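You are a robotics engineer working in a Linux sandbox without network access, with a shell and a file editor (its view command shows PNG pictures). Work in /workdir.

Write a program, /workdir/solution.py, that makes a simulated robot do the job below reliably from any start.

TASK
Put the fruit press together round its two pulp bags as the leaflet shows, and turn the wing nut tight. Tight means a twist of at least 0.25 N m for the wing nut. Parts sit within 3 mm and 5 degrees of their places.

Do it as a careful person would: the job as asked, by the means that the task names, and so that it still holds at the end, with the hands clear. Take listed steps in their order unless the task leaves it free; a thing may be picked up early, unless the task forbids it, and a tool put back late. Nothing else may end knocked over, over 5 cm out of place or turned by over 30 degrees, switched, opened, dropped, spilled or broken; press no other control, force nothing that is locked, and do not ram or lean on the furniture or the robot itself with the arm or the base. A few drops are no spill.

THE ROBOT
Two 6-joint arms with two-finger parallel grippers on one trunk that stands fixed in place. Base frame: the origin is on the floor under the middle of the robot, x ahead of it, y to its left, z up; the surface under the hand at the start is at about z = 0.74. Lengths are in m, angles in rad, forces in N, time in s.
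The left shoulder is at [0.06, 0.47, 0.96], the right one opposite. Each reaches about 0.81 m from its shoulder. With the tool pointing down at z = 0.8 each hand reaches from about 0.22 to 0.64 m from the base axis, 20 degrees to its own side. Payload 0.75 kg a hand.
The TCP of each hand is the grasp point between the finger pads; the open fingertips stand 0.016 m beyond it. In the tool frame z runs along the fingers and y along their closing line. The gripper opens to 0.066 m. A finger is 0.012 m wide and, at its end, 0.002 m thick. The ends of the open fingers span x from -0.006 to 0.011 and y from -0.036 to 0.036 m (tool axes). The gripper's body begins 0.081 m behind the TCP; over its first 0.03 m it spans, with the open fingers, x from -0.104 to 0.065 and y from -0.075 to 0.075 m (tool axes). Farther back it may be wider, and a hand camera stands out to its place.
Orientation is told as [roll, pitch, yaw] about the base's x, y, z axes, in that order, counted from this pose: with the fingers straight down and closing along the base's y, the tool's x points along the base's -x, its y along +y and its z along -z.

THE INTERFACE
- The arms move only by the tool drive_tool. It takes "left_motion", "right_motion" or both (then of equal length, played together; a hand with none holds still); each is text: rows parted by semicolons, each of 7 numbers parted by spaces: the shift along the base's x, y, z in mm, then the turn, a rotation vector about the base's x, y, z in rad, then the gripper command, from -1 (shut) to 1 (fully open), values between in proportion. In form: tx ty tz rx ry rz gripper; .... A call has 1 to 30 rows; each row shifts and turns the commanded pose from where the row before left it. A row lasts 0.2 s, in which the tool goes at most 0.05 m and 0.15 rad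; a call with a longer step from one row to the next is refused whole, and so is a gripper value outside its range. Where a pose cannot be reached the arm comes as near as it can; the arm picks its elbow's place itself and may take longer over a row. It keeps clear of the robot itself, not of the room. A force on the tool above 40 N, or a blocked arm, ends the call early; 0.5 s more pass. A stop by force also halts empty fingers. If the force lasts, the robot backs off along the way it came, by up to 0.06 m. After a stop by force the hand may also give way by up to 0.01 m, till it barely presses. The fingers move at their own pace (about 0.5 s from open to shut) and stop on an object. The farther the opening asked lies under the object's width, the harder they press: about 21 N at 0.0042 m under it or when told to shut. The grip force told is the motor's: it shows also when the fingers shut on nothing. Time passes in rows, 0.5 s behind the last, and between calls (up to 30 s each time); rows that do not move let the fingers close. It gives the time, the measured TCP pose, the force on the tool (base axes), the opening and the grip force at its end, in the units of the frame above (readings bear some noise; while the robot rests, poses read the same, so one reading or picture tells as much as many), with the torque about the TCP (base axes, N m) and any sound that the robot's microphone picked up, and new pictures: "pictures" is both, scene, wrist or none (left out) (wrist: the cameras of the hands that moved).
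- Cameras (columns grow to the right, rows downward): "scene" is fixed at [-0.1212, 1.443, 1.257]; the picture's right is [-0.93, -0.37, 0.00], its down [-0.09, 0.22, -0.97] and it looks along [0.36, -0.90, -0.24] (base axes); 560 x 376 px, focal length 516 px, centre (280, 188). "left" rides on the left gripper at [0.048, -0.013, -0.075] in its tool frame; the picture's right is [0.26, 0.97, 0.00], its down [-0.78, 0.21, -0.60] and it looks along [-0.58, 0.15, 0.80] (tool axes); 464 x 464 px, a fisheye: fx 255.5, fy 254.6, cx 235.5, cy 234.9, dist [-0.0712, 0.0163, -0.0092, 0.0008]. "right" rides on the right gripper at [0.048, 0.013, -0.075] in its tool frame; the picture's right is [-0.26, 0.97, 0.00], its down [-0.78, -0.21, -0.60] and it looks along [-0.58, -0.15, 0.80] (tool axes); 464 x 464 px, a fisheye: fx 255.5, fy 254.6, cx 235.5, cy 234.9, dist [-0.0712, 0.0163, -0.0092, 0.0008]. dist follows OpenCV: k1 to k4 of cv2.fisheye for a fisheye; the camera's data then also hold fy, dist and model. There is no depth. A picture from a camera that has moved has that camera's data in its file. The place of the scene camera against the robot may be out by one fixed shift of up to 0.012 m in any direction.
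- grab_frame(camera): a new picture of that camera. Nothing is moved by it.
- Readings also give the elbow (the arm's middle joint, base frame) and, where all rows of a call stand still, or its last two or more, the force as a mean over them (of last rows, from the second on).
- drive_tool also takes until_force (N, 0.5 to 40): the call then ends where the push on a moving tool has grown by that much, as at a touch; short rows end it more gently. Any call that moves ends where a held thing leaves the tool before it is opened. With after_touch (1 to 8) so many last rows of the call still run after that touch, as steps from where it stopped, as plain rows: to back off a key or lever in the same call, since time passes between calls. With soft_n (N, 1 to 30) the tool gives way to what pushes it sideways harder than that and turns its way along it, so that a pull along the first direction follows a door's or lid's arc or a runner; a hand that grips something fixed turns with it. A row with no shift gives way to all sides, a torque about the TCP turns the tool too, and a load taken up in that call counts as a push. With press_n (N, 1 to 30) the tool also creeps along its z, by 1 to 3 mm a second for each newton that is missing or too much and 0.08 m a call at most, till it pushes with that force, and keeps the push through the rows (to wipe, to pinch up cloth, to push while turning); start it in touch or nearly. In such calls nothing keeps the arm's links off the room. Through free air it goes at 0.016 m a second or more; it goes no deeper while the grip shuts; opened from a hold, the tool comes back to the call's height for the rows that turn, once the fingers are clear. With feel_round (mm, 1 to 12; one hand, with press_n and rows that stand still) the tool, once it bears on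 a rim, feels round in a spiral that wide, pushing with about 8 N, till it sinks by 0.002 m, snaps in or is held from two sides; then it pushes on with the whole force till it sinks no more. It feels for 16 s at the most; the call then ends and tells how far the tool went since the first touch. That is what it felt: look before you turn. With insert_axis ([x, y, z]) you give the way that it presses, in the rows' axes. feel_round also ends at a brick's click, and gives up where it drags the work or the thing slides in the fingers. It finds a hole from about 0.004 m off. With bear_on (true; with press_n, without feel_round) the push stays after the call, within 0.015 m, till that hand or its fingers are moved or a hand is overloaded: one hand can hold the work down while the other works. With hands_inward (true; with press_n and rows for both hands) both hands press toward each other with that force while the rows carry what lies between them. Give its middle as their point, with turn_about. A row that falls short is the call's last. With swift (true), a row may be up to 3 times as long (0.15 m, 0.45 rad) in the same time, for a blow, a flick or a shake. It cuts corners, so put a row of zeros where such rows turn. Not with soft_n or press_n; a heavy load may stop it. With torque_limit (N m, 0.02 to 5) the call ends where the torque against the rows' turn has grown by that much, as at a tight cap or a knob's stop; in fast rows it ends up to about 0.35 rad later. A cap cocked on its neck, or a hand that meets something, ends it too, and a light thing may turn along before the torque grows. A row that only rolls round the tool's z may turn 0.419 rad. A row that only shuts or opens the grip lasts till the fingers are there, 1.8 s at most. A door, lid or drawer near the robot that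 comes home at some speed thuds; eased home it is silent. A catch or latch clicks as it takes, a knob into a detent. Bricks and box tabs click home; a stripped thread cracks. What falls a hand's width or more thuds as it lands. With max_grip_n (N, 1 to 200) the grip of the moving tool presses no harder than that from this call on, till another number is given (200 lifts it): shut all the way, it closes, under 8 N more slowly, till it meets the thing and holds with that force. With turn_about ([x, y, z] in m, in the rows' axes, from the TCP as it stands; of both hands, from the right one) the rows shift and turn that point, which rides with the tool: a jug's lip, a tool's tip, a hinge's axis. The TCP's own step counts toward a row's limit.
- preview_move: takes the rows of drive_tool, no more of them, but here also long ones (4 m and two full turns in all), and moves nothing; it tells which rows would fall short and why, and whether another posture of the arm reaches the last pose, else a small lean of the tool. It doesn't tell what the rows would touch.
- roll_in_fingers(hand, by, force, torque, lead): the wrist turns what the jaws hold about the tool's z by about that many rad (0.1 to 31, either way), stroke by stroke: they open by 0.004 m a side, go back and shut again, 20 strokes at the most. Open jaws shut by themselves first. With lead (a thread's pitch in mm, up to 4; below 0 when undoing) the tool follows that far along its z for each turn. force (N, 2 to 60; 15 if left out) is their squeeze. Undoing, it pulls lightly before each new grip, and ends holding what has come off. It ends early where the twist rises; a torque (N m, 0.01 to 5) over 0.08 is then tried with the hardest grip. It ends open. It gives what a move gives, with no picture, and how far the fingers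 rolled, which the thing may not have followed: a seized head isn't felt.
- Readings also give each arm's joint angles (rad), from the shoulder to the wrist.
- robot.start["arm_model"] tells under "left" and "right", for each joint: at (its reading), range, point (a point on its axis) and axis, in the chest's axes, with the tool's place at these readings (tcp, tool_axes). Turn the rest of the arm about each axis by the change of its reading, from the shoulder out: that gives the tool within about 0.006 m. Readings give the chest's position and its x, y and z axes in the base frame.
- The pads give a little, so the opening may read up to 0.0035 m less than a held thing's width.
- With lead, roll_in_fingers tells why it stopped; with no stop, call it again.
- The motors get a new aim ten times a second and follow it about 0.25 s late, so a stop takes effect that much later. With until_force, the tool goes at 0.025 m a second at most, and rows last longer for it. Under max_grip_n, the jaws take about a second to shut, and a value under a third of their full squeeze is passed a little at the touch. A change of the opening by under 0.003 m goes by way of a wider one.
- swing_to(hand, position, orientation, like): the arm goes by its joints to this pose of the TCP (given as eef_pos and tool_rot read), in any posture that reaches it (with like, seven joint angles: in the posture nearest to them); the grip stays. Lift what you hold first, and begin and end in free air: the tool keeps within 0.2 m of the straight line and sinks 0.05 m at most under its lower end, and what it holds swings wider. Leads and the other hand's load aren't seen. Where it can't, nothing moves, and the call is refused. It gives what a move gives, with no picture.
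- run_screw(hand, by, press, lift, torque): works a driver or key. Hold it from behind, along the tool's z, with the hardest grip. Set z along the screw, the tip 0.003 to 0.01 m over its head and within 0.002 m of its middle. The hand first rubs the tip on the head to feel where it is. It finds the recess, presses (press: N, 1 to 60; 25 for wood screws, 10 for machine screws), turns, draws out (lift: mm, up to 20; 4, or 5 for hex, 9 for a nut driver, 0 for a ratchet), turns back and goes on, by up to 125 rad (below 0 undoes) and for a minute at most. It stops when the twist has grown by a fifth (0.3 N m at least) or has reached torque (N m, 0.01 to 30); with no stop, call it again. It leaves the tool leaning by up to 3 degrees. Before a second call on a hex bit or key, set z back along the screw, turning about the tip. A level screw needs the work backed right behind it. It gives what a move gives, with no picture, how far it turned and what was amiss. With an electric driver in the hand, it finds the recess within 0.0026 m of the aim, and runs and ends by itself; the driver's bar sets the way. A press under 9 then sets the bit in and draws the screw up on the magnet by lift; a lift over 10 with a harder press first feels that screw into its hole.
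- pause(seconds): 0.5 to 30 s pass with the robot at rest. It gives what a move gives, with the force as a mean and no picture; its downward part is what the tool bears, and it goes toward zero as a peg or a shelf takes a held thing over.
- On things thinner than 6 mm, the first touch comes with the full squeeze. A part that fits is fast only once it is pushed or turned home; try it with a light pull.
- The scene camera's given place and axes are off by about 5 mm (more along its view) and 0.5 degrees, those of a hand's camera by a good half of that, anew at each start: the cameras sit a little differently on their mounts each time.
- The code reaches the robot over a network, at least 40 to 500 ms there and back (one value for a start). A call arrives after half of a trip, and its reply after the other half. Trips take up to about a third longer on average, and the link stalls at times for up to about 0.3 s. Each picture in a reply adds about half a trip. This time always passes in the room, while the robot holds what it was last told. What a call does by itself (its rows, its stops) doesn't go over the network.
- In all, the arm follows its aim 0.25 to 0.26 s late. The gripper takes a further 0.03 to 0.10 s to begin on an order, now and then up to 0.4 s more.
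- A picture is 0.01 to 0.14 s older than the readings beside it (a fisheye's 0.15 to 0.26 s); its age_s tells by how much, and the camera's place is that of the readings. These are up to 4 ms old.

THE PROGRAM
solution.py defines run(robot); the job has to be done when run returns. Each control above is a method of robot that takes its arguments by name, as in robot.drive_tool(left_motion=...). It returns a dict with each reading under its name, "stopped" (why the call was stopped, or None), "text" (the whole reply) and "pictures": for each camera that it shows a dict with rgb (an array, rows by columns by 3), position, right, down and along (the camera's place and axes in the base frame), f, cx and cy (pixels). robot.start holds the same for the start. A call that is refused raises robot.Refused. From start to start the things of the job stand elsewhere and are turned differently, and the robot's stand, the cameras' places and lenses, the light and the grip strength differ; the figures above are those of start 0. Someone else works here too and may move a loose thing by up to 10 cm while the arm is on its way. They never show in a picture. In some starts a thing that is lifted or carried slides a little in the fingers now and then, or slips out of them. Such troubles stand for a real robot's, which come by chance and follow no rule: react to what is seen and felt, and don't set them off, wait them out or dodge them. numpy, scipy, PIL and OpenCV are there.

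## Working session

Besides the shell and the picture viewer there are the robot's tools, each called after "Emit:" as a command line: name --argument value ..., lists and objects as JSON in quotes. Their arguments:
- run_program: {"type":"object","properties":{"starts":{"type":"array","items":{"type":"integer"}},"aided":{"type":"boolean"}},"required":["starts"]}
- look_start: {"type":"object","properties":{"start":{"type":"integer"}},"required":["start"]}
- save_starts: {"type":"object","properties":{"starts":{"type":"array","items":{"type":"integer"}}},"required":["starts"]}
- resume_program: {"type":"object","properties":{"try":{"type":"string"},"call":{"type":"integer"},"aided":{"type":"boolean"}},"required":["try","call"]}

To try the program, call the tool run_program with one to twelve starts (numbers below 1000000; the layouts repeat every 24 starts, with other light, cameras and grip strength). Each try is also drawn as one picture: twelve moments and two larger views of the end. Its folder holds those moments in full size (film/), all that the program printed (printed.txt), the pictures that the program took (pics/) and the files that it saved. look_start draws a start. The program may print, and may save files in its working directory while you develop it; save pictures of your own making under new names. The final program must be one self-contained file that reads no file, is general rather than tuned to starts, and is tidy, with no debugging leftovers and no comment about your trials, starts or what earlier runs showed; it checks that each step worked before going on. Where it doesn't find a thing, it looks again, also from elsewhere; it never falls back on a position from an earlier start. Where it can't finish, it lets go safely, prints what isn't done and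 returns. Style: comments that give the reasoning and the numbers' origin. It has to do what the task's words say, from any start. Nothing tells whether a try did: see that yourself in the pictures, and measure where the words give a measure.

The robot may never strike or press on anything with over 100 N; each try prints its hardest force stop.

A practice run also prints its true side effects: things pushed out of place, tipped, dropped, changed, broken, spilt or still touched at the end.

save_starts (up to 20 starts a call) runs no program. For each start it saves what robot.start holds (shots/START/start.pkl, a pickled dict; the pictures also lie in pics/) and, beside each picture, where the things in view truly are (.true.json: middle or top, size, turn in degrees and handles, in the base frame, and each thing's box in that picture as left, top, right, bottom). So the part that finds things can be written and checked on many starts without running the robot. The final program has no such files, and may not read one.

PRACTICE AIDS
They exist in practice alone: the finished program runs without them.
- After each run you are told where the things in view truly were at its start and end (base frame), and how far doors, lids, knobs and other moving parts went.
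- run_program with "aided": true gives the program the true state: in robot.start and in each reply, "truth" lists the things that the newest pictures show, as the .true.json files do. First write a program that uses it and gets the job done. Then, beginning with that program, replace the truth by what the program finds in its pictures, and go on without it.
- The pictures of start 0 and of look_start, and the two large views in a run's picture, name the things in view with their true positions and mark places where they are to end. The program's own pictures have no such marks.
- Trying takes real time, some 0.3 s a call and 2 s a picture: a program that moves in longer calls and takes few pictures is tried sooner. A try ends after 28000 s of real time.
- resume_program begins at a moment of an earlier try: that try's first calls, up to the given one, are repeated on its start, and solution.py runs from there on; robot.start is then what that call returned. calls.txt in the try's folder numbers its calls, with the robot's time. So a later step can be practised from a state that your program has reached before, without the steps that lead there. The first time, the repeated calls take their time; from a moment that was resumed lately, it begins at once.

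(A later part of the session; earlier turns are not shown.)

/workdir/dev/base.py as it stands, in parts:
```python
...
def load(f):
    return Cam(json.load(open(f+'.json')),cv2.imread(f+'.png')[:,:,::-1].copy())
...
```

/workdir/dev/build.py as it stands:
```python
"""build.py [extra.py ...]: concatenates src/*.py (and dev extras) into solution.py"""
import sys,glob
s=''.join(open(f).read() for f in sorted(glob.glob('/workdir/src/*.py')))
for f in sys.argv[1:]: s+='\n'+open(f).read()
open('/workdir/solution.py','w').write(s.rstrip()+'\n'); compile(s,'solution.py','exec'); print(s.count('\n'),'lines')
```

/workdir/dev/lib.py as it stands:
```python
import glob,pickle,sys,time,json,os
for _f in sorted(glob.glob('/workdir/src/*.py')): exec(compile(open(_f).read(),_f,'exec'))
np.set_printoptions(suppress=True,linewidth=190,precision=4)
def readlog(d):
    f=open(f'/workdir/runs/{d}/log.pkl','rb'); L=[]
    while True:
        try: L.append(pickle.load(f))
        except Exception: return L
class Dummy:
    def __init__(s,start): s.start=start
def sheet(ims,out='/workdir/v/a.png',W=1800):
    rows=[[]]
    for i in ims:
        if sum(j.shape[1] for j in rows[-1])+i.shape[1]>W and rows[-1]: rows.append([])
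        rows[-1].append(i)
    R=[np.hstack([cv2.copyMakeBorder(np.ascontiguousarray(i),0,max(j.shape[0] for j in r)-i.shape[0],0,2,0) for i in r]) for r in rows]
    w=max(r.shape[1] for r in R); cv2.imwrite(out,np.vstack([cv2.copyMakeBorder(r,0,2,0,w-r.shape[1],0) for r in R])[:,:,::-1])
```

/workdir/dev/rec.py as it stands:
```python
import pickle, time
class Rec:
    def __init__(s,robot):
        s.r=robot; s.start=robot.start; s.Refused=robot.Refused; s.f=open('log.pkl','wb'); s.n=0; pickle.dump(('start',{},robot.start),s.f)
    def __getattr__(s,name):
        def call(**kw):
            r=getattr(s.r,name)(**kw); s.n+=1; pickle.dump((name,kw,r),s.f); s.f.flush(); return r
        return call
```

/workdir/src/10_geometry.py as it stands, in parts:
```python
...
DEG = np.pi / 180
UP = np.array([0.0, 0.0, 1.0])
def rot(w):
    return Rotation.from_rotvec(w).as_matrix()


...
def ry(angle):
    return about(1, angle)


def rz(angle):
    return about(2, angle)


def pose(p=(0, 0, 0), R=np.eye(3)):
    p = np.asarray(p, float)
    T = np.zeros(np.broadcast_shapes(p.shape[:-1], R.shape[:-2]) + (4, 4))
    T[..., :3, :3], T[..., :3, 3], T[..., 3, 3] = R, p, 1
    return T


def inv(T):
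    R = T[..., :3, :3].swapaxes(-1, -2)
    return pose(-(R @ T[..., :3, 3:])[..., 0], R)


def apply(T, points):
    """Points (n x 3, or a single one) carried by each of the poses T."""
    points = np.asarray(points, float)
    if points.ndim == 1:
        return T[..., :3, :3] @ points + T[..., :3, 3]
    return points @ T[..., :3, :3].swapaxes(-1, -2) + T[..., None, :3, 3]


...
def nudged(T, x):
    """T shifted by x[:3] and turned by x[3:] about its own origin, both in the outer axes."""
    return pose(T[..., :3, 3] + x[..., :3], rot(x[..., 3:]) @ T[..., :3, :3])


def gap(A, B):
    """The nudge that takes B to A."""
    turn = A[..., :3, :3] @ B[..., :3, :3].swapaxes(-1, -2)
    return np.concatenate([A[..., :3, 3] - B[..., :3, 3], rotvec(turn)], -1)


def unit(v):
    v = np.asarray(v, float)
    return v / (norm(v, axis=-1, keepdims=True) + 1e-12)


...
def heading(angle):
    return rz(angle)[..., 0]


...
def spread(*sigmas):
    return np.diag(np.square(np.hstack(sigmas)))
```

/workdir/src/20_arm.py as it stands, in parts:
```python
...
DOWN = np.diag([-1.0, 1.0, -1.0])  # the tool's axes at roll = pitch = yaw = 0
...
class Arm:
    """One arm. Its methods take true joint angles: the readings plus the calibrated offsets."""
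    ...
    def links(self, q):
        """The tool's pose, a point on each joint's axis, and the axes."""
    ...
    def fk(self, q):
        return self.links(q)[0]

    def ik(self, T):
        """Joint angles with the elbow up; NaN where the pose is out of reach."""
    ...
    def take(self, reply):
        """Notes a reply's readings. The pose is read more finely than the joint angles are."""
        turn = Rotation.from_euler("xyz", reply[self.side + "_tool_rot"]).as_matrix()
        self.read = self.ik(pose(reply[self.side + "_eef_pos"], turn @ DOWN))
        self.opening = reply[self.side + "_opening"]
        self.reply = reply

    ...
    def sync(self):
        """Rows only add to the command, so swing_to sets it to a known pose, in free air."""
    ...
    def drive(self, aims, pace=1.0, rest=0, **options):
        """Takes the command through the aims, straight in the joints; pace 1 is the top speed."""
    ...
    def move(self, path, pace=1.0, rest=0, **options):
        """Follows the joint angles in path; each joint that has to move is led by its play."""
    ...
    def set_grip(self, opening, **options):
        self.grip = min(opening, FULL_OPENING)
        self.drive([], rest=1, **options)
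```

View /workdir/v/a.png

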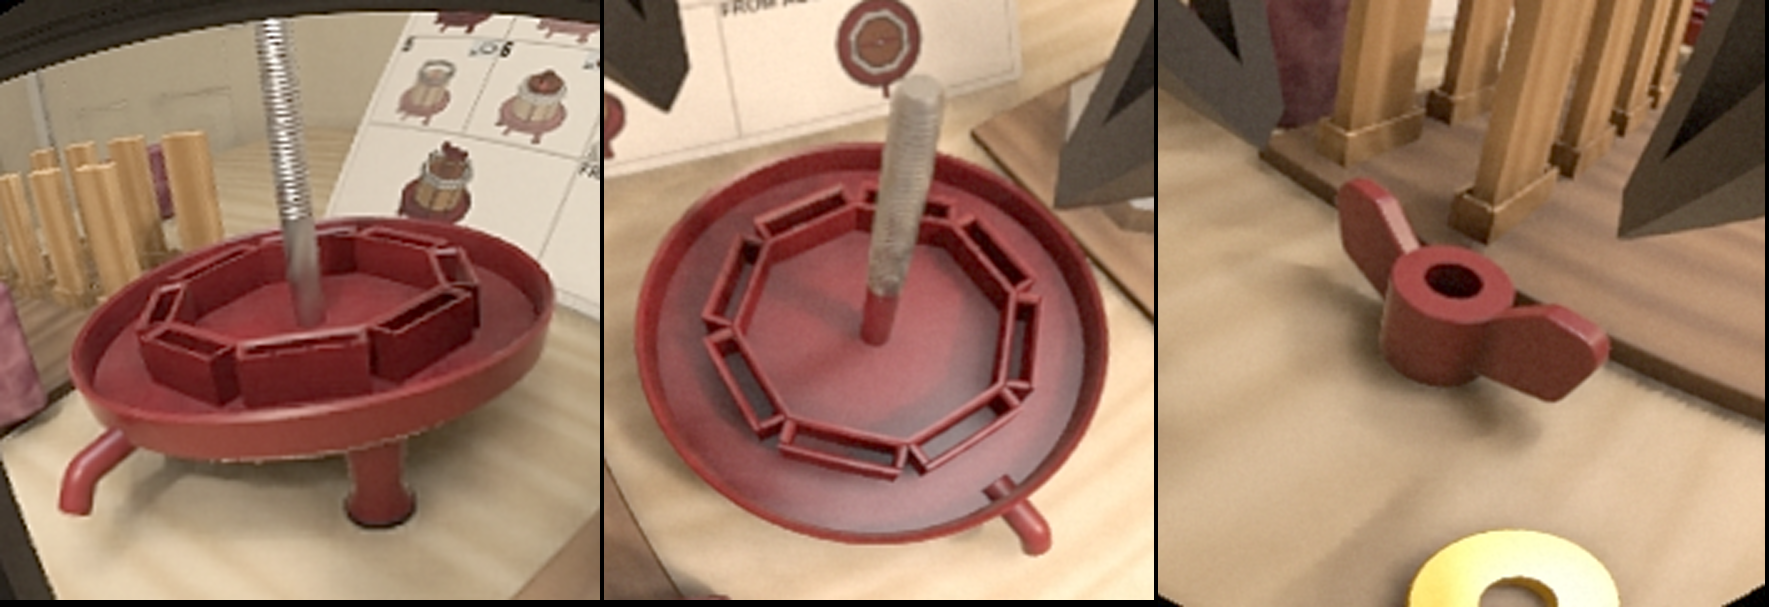

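```bash
cd /workdir; cat > src/30_shapes.py <<'E'
# ---------------------------------------------------------------- the parts' shapes
class Solids:
    """A union of solids, each the overlap of a box and a tube round that box's z axis."""

    def __init__(self, items=()):
        self.items = list(items)  # (pose, low corner, high corner, inner radius, outer radius)
        if self.items:
            frames, self.low, self.high, self.inner, self.outer = (np.array(v, float) for v in zip(*self.items))
            self.into = inv(frames)

    def __add__(self, other):
        return Solids(self.items + other.items)

    def at(self, T):
        return Solids((T @ frame, *rest) for frame, *rest in self.items)

    def distance(self, points):
        """From each point to the nearest solid; below 0 inside."""
        local = apply(self.into, points)
        radius = np.hypot(local[..., 0], local[..., 1])
        x, y, z = np.moveaxis(np.maximum(self.low[:, None] - local, local - self.high[:, None]), -1, 0)
        bore = np.where(self.inner > 0, self.inner, -1)[:, None]
        flat = np.maximum(self.corner(x, y), np.maximum(radius - self.outer[:, None], bore - radius))
        return self.corner(flat, z).min(0)

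    @staticmethod
    def corner(a, b):
        return np.where((a > 0) & (b > 0), np.hypot(a, b), np.maximum(a, b))

    def hide(self, eye, points, skin=0.0003):
        """Which points are hidden from the eye; those within skin of a surface lie on it."""
        if not self.items:
            return np.zeros(len(points), bool)
        start = apply(self.into, eye)[:, None]
        ray = apply(self.into, points) - start + 1e-12
        a, b = (self.low[:, None] + skin - start) / ray, (self.high[:, None] - skin - start) / ray
        enter, leave = np.minimum(a, b).max(-1).clip(0, None), np.maximum(a, b).min(-1).clip(None, 1)
        start, ray = start[..., :2], ray[..., :2]
        nearest = np.clip(-(start * ray).sum(-1) / (ray * ray).sum(-1), enter, leave)
        near, first, last = (norm(start + t[..., None] * ray, axis=-1) for t in (nearest, enter, leave))
        return ((enter < leave) & (near < self.outer[:, None] - skin)
                & (np.maximum(first, last) > self.inner[:, None] + skin)).any(0)


def block(low, high, frame=np.eye(4)):
    return Solids([(frame, low, high, -1, 9)])


def tube(inner, outer, bottom, top, low=(-9, -9)):
    return Solids([(np.eye(4), (*low, bottom), (9, 9, top), inner or -1, outer)])


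class Shape:
    """What a kind of part looks like: points along its edges, and the solids that it is made of."""

    def __init__(self, name, turns):
        self.name = name
        self.turns = turns  # how many times it looks the same in one turn about z; 0 if it is round
        self.edges = np.zeros((0, 3, 3))  # a point, the edge's direction, the way to its brighter side
        self.barrels = []  # round sides, whose outline depends on the eye: radius and heights
        self.solids = Solids()

    def add(self, points, along, brighter=(0, 0, 0)):
        self.edges = np.concatenate([self.edges, np.stack(np.broadcast_arrays(points, along, brighter), 1)])

    def line(self, a, b, count, frame=np.eye(4), brighter=(0, 0, 0)):
        a, b = apply(frame, [a, b])
        self.add(a + np.outer(np.arange(count) + 0.5, b - a) / count, unit(b - a), frame[:3, :3] @ brighter)

    def arc(self, radius, z, count, half=np.pi, brighter=0):
        out = heading(half * ((2 * np.arange(count) + 1) / count - 1))
        self.add(radius * out + z * UP, np.cross(UP, out), brighter * out)

    def barrel(self, radius, bottom, top, count):
        self.barrels += [(radius, bottom + (top - bottom) * (i + 0.5) / count) for i in range(count)]

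    def ring(self, inner, outer, bottom, top, count, sides):
        self.solids += tube(inner, outer, bottom, top)
        self.arc(outer, bottom, count)
        self.arc(outer, top, count)
        self.barrel(outer, bottom, top, sides)

    def box(self, low, high, counts, frame=np.eye(4)):
        self.solids += block(low, high, frame)
        for corner in itertools.product(*zip(low, high)):
            for axis in range(3):
                if corner[axis] == low[axis]:
                    self.line(corner, np.where(np.arange(3) == axis, high, corner), counts[axis], frame)

    def outline(self, eye):
        """The edges as seen from the eye (in the shape's own axes), hidden ones too."""
        if not self.barrels:
            return self.edges
        radius, z = np.tile(np.array(self.barrels).T, 2)
        aside = np.arccos(np.minimum(1, radius / norm(eye[:2]))) * np.repeat([1, -1], len(self.barrels))
        points = radius[:, None] * heading(math.atan2(eye[1], eye[0]) + aside) + np.outer(z, UP)
        return np.concatenate([self.edges, np.stack(np.broadcast_arrays(points, UP, 0 * UP), 1)])


# The sizes (m) were measured in close pictures. Each part's origin is in the middle of its base.
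FLOOR, SOCKET_TOP, RIM_TOP, SPINDLE_TOP = 0.0428, 0.0643, 0.0607, 0.2  # the pan, above the table
PAN_RADIUS, SOCKET_RADIUS = 0.105, 0.0633


def pan_shape():
    """x points at the spout."""
    s = Shape("pan", 8)
    s.solids = tube(0, 0.105, 0.0396, FLOOR) + tube(0.1015, 0.105, FLOOR, RIM_TOP) + tube(0, 0.007, 0, 0.199)
    s.arc(0.105, RIM_TOP, 96)
    s.arc(0.1015, RIM_TOP, 96, brighter=1)
    s.arc(0.1056, 0.0396, 96)
    s.arc(0.0991, FLOOR, 96, brighter=-1)
    s.arc(0.007, FLOOR, 12)
    s.arc(0.0058, SPINDLE_TOP, 24)
    s.barrel(0.007, FLOOR, 0.196, 30)
    for k in range(8):
        frame = pose(R=rz(k * np.pi / 4))
        for near, far, side in ((0.0552, 0.0586, -1), (0.0682, 0.0714, 1)):
            s.solids += block((near, -0.0238, FLOOR), (far, 0.0238, SOCKET_TOP), frame)
            s.solids += block((0.0552, side * 0.0221 - 0.0017, FLOOR), (0.0714, side * 0.0221 + 0.0017, SOCKET_TOP),
                              frame)
            s.line((0.0586, side * 0.0205, SOCKET_TOP), (0.0682, side * 0.0205, SOCKET_TOP), 3, frame, (0, side, 0))
            s.line((0.0586, side * 0.0238, SOCKET_TOP), (0.0714, side * 0.0238, SOCKET_TOP), 3, frame, (0, -side, 0))
            s.line((0.0714, side * 0.0238, FLOOR), (0.0714, side * 0.0238, SOCKET_TOP), 5, frame)
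        # The walls' tops catch the light, and their feet lie in shadow.
        for x, half, z, brighter in ((0.0552, 0.0238, SOCKET_TOP, 1), (0.0586, 0.0205, SOCKET_TOP, -1),
                                     (0.0682, 0.0205, SOCKET_TOP, 1), (0.0714, 0.0238, SOCKET_TOP, -1),
                                     (0.0552, 0.0238, FLOOR, -1), (0.0714, 0.0238, FLOOR, 1)):
            s.line((x, -half, z), (x, half, z), 8, frame, (brighter, 0, 0))
    return s


PAN = pan_shape()


E
cat > src/40_vision.py <<'E'
# ---------------------------------------------------------------- pictures
class View:
    """A picture from a hand's fisheye, with the readings that it was taken at."""

    def __init__(self, arm, picture):
        self.arm, self.read, self.opening = arm, arm.read, arm.opening
        self.image = cv2.GaussianBlur(np.ascontiguousarray(picture["rgb"]), (0, 0), 0.6)
        self.focal = np.array([picture["f"], picture["fy"]])
        self.centre = np.array([picture["cx"], picture["cy"]])
        self.bend = np.r_[np.array(picture["dist"])[::-1], 1]
        self.blind = self.blind_pixels()

    @property
    def camera(self):
        """Worked out anew each time, because the calibration keeps improving."""
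        return self.arm.fk(self.read + self.arm.offset) @ self.arm.mount

    def pixels(self, points):
        """Where points, given in the camera's axes, show in the picture."""
        radius = np.hypot(points[..., 0], points[..., 1]) + 1e-12
        angle = np.minimum(np.arctan2(radius, points[..., 2]), 1.5)
        scale = angle * np.polyval(self.bend, angle * angle) / radius
        return points[..., :2] * scale[..., None] * self.focal + self.centre

    def sample(self, image, pixels):
        """The image's values at the pixels (any array of them); 0 outside the picture."""
        flat = pixels.reshape(-1, 2).astype(np.float32)
        padded = np.resize(flat, (len(flat) // 1000 + 1, 1000, 2))  # remap takes no very long rows
        values = cv2.remap(image, padded, None, cv2.INTER_LINEAR).reshape(-1, *image.shape[2:])
        return values[:len(flat)].reshape(pixels.shape[:-1] + image.shape[2:]).astype(np.float32)

    def shows(self, pixels):
        return self.sample(self.blind, pixels) > 254

    def blind_pixels(self):
        top = self.image.max(2).astype(np.float32)
        dark = ((top < 75) & (top - self.image.min(2) < 0.36 * top + 4)).astype(np.uint8)
        dark = cv2.dilate(cv2.morphologyEx(dark, cv2.MORPH_OPEN, np.ones((9, 9))), np.ones((9, 9)))
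        dark[:4], dark[-4:], dark[:, :4], dark[:, -4:] = 1, 1, 1, 1
        return (255 * (1 - dark)).astype(np.uint8)

    def steps(self, pixels, normals, polarity, span):
        """The changes of colour met along each normal within span pixels: where, and how strong."""
        along = np.arange(-span - 1, span + 1.1, 0.5)
        line = pixels[:, None] + along[:, None] * normals[:, None]
        aside = (normals[:, ::-1] * [1, -1])[:, None]
        colours = self.sample(self.image, np.stack([line - aside, line, line + aside])).mean(0)
        change = colours[:, 2:] - colours[:, :-2]
        slope = norm(change, axis=2) * (change.sum(2) * polarity[:, None] >= 0)
        before, peak, after = slope[:, :-2], slope[:, 1:-1], slope[:, 2:]
        where = along[2:-2] + 0.5 * np.clip(0.5 * (before - after) / (before - 2 * peak + after - 1e-6), -0.5, 0.5)
        contrast = peak / (colours[:, 2:-2].mean(2) + 30)
        return where, np.minimum(contrast, 0.4) * ((peak > before) & (peak >= after))


class Sight:
    """A view with its camera's pose, and the solids that may hide a part, in the part's outer frame."""

    def __init__(self, view, camera, screens):
        self.view, self.eye, self.into, self.screens = view, camera[:3, 3], inv(camera), screens

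    def pixels(self, points):
        return self.view.pixels(points @ self.into[:3, :3].T + self.into[:3, 3])

    def visible(self, shape, T):
        """Those edge points of the shape at T that the picture shows, in the shape's axes."""
        eye = apply(inv(T), self.eye)
        edges = shape.outline(eye)
        edges = edges[self.view.shows(self.pixels(apply(T, edges[:, 0])))]
        edges = edges[~shape.solids.hide(eye, edges[:, 0])]
        return edges[~self.screens.hide(self.eye, apply(T, edges[:, 0]), skin=-0.0005)]

    def measure(self, edges, T, span):
        """For each edge point: how it moves across its edge as T is nudged, and the steps found there."""
        points, along, brighter = (edges @ T[:3, :3].T).swapaxes(0, 1)
        pixels = self.pixels(points + T[:3, 3])
        slopes = (self.pixels(points + T[:3, 3] + 1e-5 * np.eye(3)[:, None]) - pixels) / 1e-5
        normals = unit(np.einsum("ni,ink->nk", along, slopes))[:, ::-1] * [1, -1]
        across = np.einsum("ink,nk->ni", slopes, normals)
        polarity = np.sign((across * brighter).sum(1))
        return np.hstack([across, np.cross(points, across)]), *self.view.steps(pixels, normals, polarity, span)


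class Fit:
    """The pose near a guess at which a shape's edges lie on those in the pictures.

    Each edge point is drawn to all steps of colour near it, the more the stronger and nearer they
    are, and 'near' narrows from round to round. score is the share of points that end on a step."""

    def __init__(self, shape, guess, doubt, sights, widths=(5, 3.5, 2.5, 1.5, 1, 0.8), start=None):
        T, prior = guess if start is None else start, np.linalg.inv(doubt)
        for turn, width in enumerate(widths):
            if turn % 2 == 0:
                shown = [sight.visible(shape, T) for sight in sights]
            self.count = sum(map(len, shown))
            self.T, self.information, self.score = T, np.zeros((6, 6)), 0.0
            if self.count < 12:
                return
            found = [sight.measure(edges, T, max(3, int(2.5 * width))) for sight, edges in zip(sights, shown)]
            J, where, strength = (np.concatenate(part) for part in zip(*found))
            x, drift = np.zeros(6), gap(T, guess)
            for _ in range(6):
                off = where - (J @ x)[:, None]
                pull = strength ** 2 * np.exp(-0.5 * (off / width) ** 2)
                total = pull.sum(1)
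                weight = total / (total + 0.003) / width ** 2
                self.information = J.T @ (J * weight[:, None])
                slope = J.T @ (weight * (pull * off).sum(1) / (total + 1e-12)) - prior @ (drift + x)
                x += np.linalg.solve(self.information + prior, slope)
            T = nudged(T, x)
        hits = np.minimum((strength * (np.abs(where - (J @ x)[:, None]) < 1)).max(1) / 0.08, 1)
        self.T, self.score = T, hits.mean()
        self.scores = [part.mean() if len(part) >= 12 else np.nan
                       for part in np.split(hits, np.cumsum([len(edges) for edges in shown[:-1]], dtype=int))]
        self.doubt = np.linalg.inv(self.information / 4 + prior)  # neighbouring points err alike


class Calibration:
    """Finds where the hands and their cameras truly are, from sightings of the pan.

    What the motors read differs from the truth by an offset at each joint, and each camera sits a
    little off its told place. The unknowns are these 12 numbers for each arm and the pan's pose."""

    # One sighting's own error: the encoders' steps, and edges that shading shifts a little.
    NOISE = spread([0.0004] * 3, 0.0025, 0.0025, 0.002)

    def __init__(self, arms, pan):
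        self.arms, self.pan, self.x = arms, pan, np.zeros(24)
        one_arm = np.r_[0.025, 0.01, 0.01, 0.05, 0.05, 0.05, 0.0025, 0.0025, 0.006, [0.005] * 3]
        self.doubt = spread(one_arm, one_arm, 0.05, 0.05, 0.005, 0.002, 0.002, 0.3)
        self.pan_may_have_moved(0, 0)

    def pan_may_have_moved(self, shift, turn):
        """What is known so far becomes the prior for the sightings to come."""
        self.doubt[24:, 24:] += spread(shift, shift, 0, 0, 0, turn)
        self.prior, self.sightings = (self.x.copy(), self.pan, np.linalg.inv(self.doubt)), []

    def slopes(self, arm, read, point):
        """How the pan, as this arm sees it, moves against the pan itself with each unknown."""
        tool, centres, axes = arm.links(read + arm.offset)
        camera = tool @ arm.mount
        centres, axes = np.vstack([centres, [camera[:3, 3]] * 3]), np.vstack([axes, camera[:3, :3].T])
        turns = np.hstack([np.cross(axes, point - centres), axes])
        J = np.zeros((30, 6))
        first = 12 * self.arms.index(arm)
        J[first:first + 12] = np.vstack([turns[:6], np.hstack([axes[6:], np.zeros((3, 3))]), turns[6:]])
        J[24:] = -np.eye(6)
        return J.T

    def expected_doubt(self, view):
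        J = self.slopes(view.arm, view.read, self.pan[:3, 3])
        return J @ self.doubt @ J.T + self.NOISE

    def add(self, view, fit):
        information = fit.information / 4
        weight = information @ np.linalg.inv(np.eye(6) + self.NOISE @ information)
        self.sightings.append((view.arm, view.read, inv(view.camera) @ fit.T, weight))
        x0, pan0, prior = self.prior
        for _ in range(3):
            H, slope = prior.copy(), prior @ np.r_[self.x - x0, gap(self.pan, pan0)]
            for arm, read, seen, weight in self.sightings:
                T = arm.fk(read + arm.offset) @ arm.mount @ seen
                J, miss = self.slopes(arm, read, T[:3, 3]), gap(T, self.pan)
                if seen is not self.sightings[-1][2]:  # an old sighting that disagrees counts for less
                    weight = weight / (1 + miss @ weight @ miss / 40)
                H += J.T @ weight @ J
                slope += J.T @ weight @ miss
            step = -np.linalg.solve(H, slope)
            self.x, self.pan, self.doubt = self.x + step[:24], nudged(self.pan, step[24:]), np.linalg.inv(H)
            for arm, x in zip(self.arms, self.x.reshape(2, 12)):
                arm.plan = arm.plan + x[:6] - arm.offset
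                arm.offset, arm.mount = x[:6], arm.told_mount @ pose(x[6:9], rot(x[9:]))


E
cat >> dev/lib.py <<'E'
def overlay(view,items,S=2,gam=0.7,crop=True,cam=None):
    """items: (shape,T) in world"""
    im=cv2.resize((255*(view.image/255.)**gam).astype(np.uint8),None,fx=S,fy=S,interpolation=cv2.INTER_CUBIC); U=[np.zeros((0,2))]
    for sh,T in items:
        s=Sight(view,view.camera if cam is None else cam,Solids()); u=(s.pixels(apply(T,s.visible(sh,T)[:,0]))+.5)*S-.5; U.append(u)
        for p in u: cv2.circle(im,(int(p[0]*16),int(p[1]*16)),14,(0,255,255),-1,cv2.LINE_AA,4)
    U=np.vstack(U)
    if crop and len(U):
        U=np.clip(U,0,464*S); lo=np.maximum(U.min(0)-25,0).astype(int); hi=(U.max(0)+25).astype(int); im=im[lo[1]:hi[1],lo[0]:hi[0]]
    return np.ascontiguousarray(im[::-1,::-1])
E
cat > dev/t.py <<'E'
exec(open('/workdir/dev/lib.py').read())
A={**pickle.load(open('/workdir/dev/calA.pkl','rb')),**pickle.load(open('/workdir/dev/calB.pkl','rb'))}
for s in (2,74):
    L=pickle.load(open(f'/workdir/runs/007_start{s}/log.pkl','rb')); arms=[Arm(Dummy(L[0]),h) for h in('left','right')]
    cal=Calibration(arms,pose([.4655,.02,.74],rz(np.pi))); W=pose([0.45,0.02,0.74]); t=time.time(); k=0; last=None
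    for d in A[s]:
        a=arms[d['h']=='right']; a.take(L[d['i']]); v=View(a,L[d['i']]['pictures'][d['h']])
        if d['good']<.65 or last is not None and norm(last-a.read)<.1: continue
        last=a.read
        T0=v.camera@inv(d['true'])@W@pose(R=rz(np.pi)); S=cal.expected_doubt(v)
        f=Fit(PAN,cal.pan,S*9,[Sight(v,v.camera,Solids())],start=T0,widths=(2,1.5,1,.8)); m=gap(f.T,cal.pan); k+=1
        if k%26<11 or k%5==0: print(d['h'][0],np.round(m*1000,1),'sd',np.round(np.sqrt(np.diag(S))[:3]*1000,1),'d2 %.0f'%(m@np.linalg.solve(S,m)),'%.2f'%f.score)
        cal.add(v,f)
    print(time.time()-t,np.round(cal.x.reshape(2,12)*1000,1),cal.pan[:3,3])
    pickle.dump([(a.offset,a.mount) for a in arms],open(f'dev/cal{s}.pkl','wb'))
E
python dev/t.py | sed 's/  */ /g'
```

```text
r [ 12.5 0.2 5.2 0.8 -20.8 -42.9] sd [57.1 57.4 13.9] d2 0 0.89
r [-5.4 -6.3 -5.3 -4.8 8.3 7. ] sd [7.5 7.1 4.2] d2 2 0.83
r [-1.4 2.1 0.4 -0.1 -1.4 2.9] sd [1.5 2.7 0.8] d2 4 0.83
r [ 0.1 -0.1 -1.4 -6.8 4.7 0.6] sd [1.2 1.1 0.9] d2 9 0.80
r [-0.1 1.4 1.2 -1.3 -1.1 0.2] sd [1.4 1.8 0.9] d2 3 0.85
r [-0.9 -0.3 0.5 -1.3 5.7 1.6] sd [0.5 0.7 0.7] d2 7 0.84
r [-0.2 -0.2 -0.1 3.7 -3.9 0.9] sd [0.6 0.6 0.5] d2 4 0.84
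r [-0.9 0.3 -0.3 -3.4 2.9 -1. ] sd [0.5 0.5 0.5] d2 5 0.87
r [-0.7 0. -0.4 0.7 -2. 0.6] sd [0.5 0.5 0.5] d2 4 0.86
r [ 0.2 -0.1 0.4 6. -2.3 0. ] sd [0.6 0.5 0.5] d2 5 0.89
r [-0.7 0.3 0.4 5.3 0. 1.3] sd [0.5 0.5 0.5] d2 6 0.89
r [-0.6 0.6 0.3 2.8 0.6 -0.9] sd [0.4 0.4 0.4] d2 6 0.85
r [-0.3 0.2 -0.7 5.4 -3.5 0.4] sd [0.4 0.4 0.4] d2 9 0.92
r [ 0.7 0.5 -0.2 4.3 0.4 -1.3] sd [0.5 0.5 0.5] d2 7 0.84
l [ 2.8 6.4 -8.9 37.2 19.2 -53. ] sd [28.8 28.6 10.3] d2 2 0.83
l [ 4.6 -1. 0.1 -0. 0.3 1.7] sd [3.1 3.6 1.5] d2 3 0.82
l [-2.8 2.7 -0.8 3.2 8.4 -0. ] sd [1.8 2.5 0.9] d2 6 0.84
l [-1.5 -1.5 0.1 1.4 5. -1.8] sd [1. 0.9 0.8] d2 5 0.81
l [ 0. -0.5 0.2 -3.3 1.2 1. ] sd [0.5 0.5 0.5] d2 3 0.84
l [-0.1 -0.3 -0.1 0.3 -4.4 0.8] sd [0.7 0.6 0.5] d2 2 0.83
l [ 0.8 0.9 0.1 2. -2.5 2.1] sd [0.6 0.7 0.5] d2 4 0.85
l [-0.7 -0.5 0.7 -0.1 4.7 1.2] sd [0.6 0.5 0.5] d2 8 0.81
l [-1.5 -1.1 -0.9 2.8 4.2 0.8] sd [0.5 0.5 0.5] d2 20 0.77
l [-0.9 0.4 0.6 5.1 5.9 0.3] sd [0.6 0.5 0.5] d2 13 0.81
l [ 0.2 -0.9 -1.2 1.6 0.3 1. ] sd [0.5 0.5 0.5] d2 12 0.79
l [-0.8 -0.9 -0.7 2.6 -1.2 1.9] sd [0.5 0.5 0.4] d2 12 0.79
l [ 0.9 -0.1 0.4 -1.9 -2.9 -0.3] sd [0.4 0.4 0.4] d2 7 0.79
l [ 1.2 -0.8 0.4 -4.5 -1.7 1.8] sd [0.4 0.4 0.4] d2 15 0.77
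2.477216958999634 [[ -4.2 -3.1 3.9 7.3 -44. -43.3 -2.2 3.8 -5.1 -0.5 -0.7 -0.5]
 [-22.6 -0.4 -4.1 35.1 3.3 -57.2 0.9 2.4 2.2 -0.2 2.4 0.8]] [0.4721 0.0183 0.7416]
r [ 9.5 2.3 -6.1 -0.8 -4.8 -38.9] sd [56. 56.3 15.7] d2 1 0.82
r [ -5. -5.5 -4.9 -28.4 10.5 0.5] sd [3.7 4.2 3.5] d2 6 0.80
r [-0.8 -1.3 -1.3 3.7 1.3 4.7] sd [1.8 2. 2. ] d2 1 0.80
r [ 0.9 -0.1 0. 4.5 -1.6 -0.9] sd [0.7 0.7 0.6] d2 4 0.81
r [-0.6 -0.3 0.3 1.4 2. 1.6] sd [0.6 0.6 0.6] d2 2 0.86
r [ 0.5 -0.8 0.9 1.6 -1.3 2.1] sd [0.6 0.5 0.5] d2 7 0.82
r [-0.8 2.8 2. 4.2 0.4 -1.2] sd [1.2 1.7 1. ] d2 7 0.79
r [ 0.6 -0.9 -0.3 -1.8 -3.7 0.2] sd [0.5 0.5 0.5] d2 8 0.84
r [-0.4 -1.3 -1. -2.2 1.5 0.1] sd [0.7 0.8 0.7] d2 5 0.84
r [-0.1 0.8 -0.2 -2.3 3.8 -0.2] sd [0.5 0.5 0.5] d2 5 0.79
r [-0.3 0.4 0.3 0.7 4.3 1.1] sd [0.5 0.5 0.5] d2 3 0.84
r [-0.5 0.3 -0. -1.1 -0.3 -0.2] sd [0.4 0.4 0.4] d2 2 0.88
r [-1.5 1.7 0.6 4.1 1.6 4.6] sd [0.5 0.5 0.4] d2 32 0.85
r [ 0.2 -0.6 -0.4 2.7 -1.5 0.1] sd [0.4 0.4 0.4] d2 5 0.81
l [ 6.5 10.6 -7.7 61.5 5. -29. ] sd [25.9 29.5 14.1] d2 4 0.79
l [ 0.8 -2.8 3.1 -9.9 1.7 -4.8] sd [2.2 2.2 1.6] d2 6 0.76
l [-2.2 0.7 0.6 2.4 2.4 1.2] sd [2. 2.5 1. ] d2 3 0.85
l [ 1. -1.1 -0.1 3.5 -1.1 -0.8] sd [1.5 0.8 0.9] d2 6 0.79
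l [ 0.4 -1. -0.4 -2.3 0.9 0.4] sd [0.7 0.7 0.8] d2 3 0.70
l [ 0.6 -0.6 -0.3 1.7 0.7 -0.4] sd [0.5 0.5 0.5] d2 3 0.76
l [-1.2 -0.5 -0. 6.7 -0.6 1. ] sd [0.8 1. 0.6] d2 8 0.80
l [ 0.6 -0.3 -0.2 3. -1.9 1.8] sd [0.5 0.5 0.5] d2 4 0.79
l [-2.5 0.6 0.9 -0.8 1.4 0.5] sd [0.6 0.6 0.5] d2 23 0.81
l [ 2.2 -0.9 0.2 -2.5 -5. 2.5] sd [0.5 0.5 0.5] d2 29 0.78
l [-0.5 0.1 0. 4.2 -0.7 0.8] sd [0.5 0.5 0.5] d2 4 0.77
l [0.2 1. 0.7 2.6 0.4 1.2] sd [0.5 0.5 0.4] d2 8 0.82
l [ 0.3 -0. -0.8 1.6 -0.1 2.1] sd [0.5 0.5 0.5] d2 5 0.78
l [ 1.2 0.6 0.6 -2.1 -3.1 1. ] sd [0.4 0.4 0.4] d2 15 0.78
2.5274131298065186 [[ -5.5 -1.8 0.5 7.6 -41.4 -48.6 3.3 1.6 1.4 -0.4 0.5 -1. ]
 [-23.2 -2.2 -2.7 35.8 3. -64.9 -0.7 3.5 -7.4 -3.6 -1.2 -1.5]] [0.472 0.0178 0.7423]
```

```bash
cd /workdir; cat > dev/x1.py <<'E'
def run(robot):
    robot=Rec(robot); arms=[Arm(robot,h) for h in('left','right')]; l,r=arms
    for a,(o,m) in zip(arms,pickle.load(open('/workdir/dev/cal2.pkl','rb'))): a.offset,a.mount=o,m; a.sync()
    ori=lambda az,t,roll=0:rz(az*DEG)@ry(-t*DEG)@DOWN@rz(roll*DEG)
    r.move([r.ik(pose((.36,-.25,1.1),ori(40,30)))]); l.move([l.ik(pose((.25,.3,1.12),ori(-40,40)))])
    l.move([l.ik(pose((.25,.135,1.13),ori(-30,65)))])
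    for g in (0.066,0.02):
      r.set_grip(g)
      for roll in (np.arange(-150,165,22.5) if g>.05 else (135,90,45,0,-45,-90)):
        r.move([r.ik(pose((.40,.07,1.09),ori(60,85,roll)))],rest=2); robot.grab_frame(camera='left')
    l.move([l.ik(pose((.25,.35,1.12),ori(-40,40)))])
    r.move([r.ik(pose((.33,-.2,1.05),ori(30,20)))],rest=2)
    for g in np.arange(0,.067,.006): r.set_grip(g); r.drive([],rest=2); robot.grab_frame(camera='right')
    for az,p in ((150,(.33,-.15,1.05)),(130,(.33,-.3,1.05))):
        r.move([r.ik(pose(p,ori(az,0)))],rest=2); robot.grab_frame(camera='right')
E
python dev/build.py dev/rec.py dev/x1.py; python - <<'E'
exec(open('/workdir/dev/lib.py').read())
L=readlog('010_start2'); l,r=[Arm(Dummy(L[0][2]),h) for h in('left','right')]
ori=lambda az,t,roll=0:rz(az*DEG)@ry(-t*DEG)@DOWN@rz(roll*DEG)
print(l.ik(pose((.25,.135,1.13),ori(-30,65))),l.ik(pose((.25,.3,1.12),ori(-40,40))),r.ik(pose((.40,.07,1.09),ori(60,85,-150))),r.ik(pose((.40,.07,1.09),ori(60,85,160))),r.ik(pose((.33,-.15,1.05),ori(150,0))),sep='\n')
E
```

```text
601 lines
[-1.4359 -0.3586  2.088   1.1397  0.9092 -1.4281]
[-0.7621 -0.7767  2.1552  0.047   1.0665 -0.0717]
[0.9915 0.3591 1.5961 2.9541 0.302  0.6979]
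[ 0.9915  0.3591  1.5961  2.9541  0.302  -0.1747]
[ 0.8699  0.2029  1.3413 -0.      1.5973 -1.7481]
```

```bash
cd /workdir; sed -i 's/ori(60,85,roll)/ori(60,45,roll)/; s/pose((.40,.07,1.09)/pose((.39,.06,1.06)/' dev/x1.py; python dev/build.py dev/rec.py dev/x1.py
```

```text
601 lines
```

Emit:
run_program --starts '[2]'

```text
start 2: the program ran to its end; ended at 90 s after 89 calls; force stops 0; side effects: none; picture: runs/011_start2/film.png
truly, at the start (base frame, m): press pan middle [0.45, 0.02, 0.84], turned -90.0 degrees; drain screen middle [0.277, -0.183, 0.761], turned -133.0 degrees; pulp bag middle [0.623, 0.427, 0.78], turned 0.0 degrees; pulp bag middle [0.365, 0.196, 0.79], turned 84.0 degrees; stave middle [0.54, 0.418, 0.805], turned -90.0 degrees; stave middle [0.54, 0.346, 0.805], turned -90.0 degrees; stave middle [0.54, 0.274, 0.805], turned -90.0 degrees; stave middle [0.54, 0.202, 0.805], turned -90.0 degrees; stave middle [0.475, 0.418, 0.805], turned -90.0 degrees; stave middle [0.475, 0.346, 0.805], turned -90.0 degrees; stave middle [0.475, 0.274, 0.805], turned -90.0 degrees; stave middle [0.475, 0.202, 0.805], turned -90.0 degrees; basket hoop middle [0.48, -0.225, 0.77], turned -90.0 degrees; pressing plate middle [0.337, -0.416, 0.774], turned 10.0 degrees; thrust washer middle [0.393, 0.544, 0.743], turned -178.0 degrees; wing nut middle [0.455, 0.484, 0.758], turned -8.0 degrees
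truly, at the end (base frame, m): press pan middle [0.45, 0.02, 0.84], turned -90.0 degrees; drain screen middle [0.277, -0.183, 0.761], turned -133.0 degrees; pulp bag middle [0.623, 0.427, 0.78], turned 0.0 degrees; pulp bag middle [0.365, 0.196, 0.79], turned 84.0 degrees; stave middle [0.54, 0.418, 0.805], turned -90.0 degrees; stave middle [0.54, 0.346, 0.805], turned -90.0 degrees; stave middle [0.54, 0.274, 0.805], turned -90.0 degrees; stave middle [0.54, 0.202, 0.805], turned -90.0 degrees; stave middle [0.475, 0.418, 0.805], turned -90.0 degrees; stave middle [0.475, 0.346, 0.805], turned -90.0 degrees; stave middle [0.475, 0.274, 0.805], turned -90.0 degrees; stave middle [0.475, 0.202, 0.805], turned -90.0 degrees; basket hoop middle [0.48, -0.225, 0.77], turned -90.0 degrees; pressing plate middle [0.337, -0.416, 0.774], turned 10.0 degrees; thrust washer middle [0.393, 0.544, 0.743], turned -178.0 degrees; wing nut middle [0.455, 0.484, 0.758], turned -8.0 degrees
```

```bash
cd /workdir; cat > dev/t.py <<'E'
exec(open('/workdir/dev/lib.py').read())
L=readlog('011_start2'); P=[(i,r['pictures']) for i,(n,k,r) in enumerate(L) if n=='grab_frame']
g=lambda im:(255*(im/255.)**.55).astype(np.uint8)[::-1,::-1]
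sheet([g(p['left']['rgb']) for i,p in P[:14:2]]+[g(P[-2][1]['right']['rgb'])],W=1900)
print(P[0][1]['left'].keys(),L[P[0][0]][2]['taken'],L[P[0][0]][2]['text'])
E
python dev/t.py
```

```text
dict_keys(['position', 'right', 'down', 'along', 'f', 'cx', 'cy', 'fy', 'dist', 'model', 'age_s', 'rgb'])  taken
```

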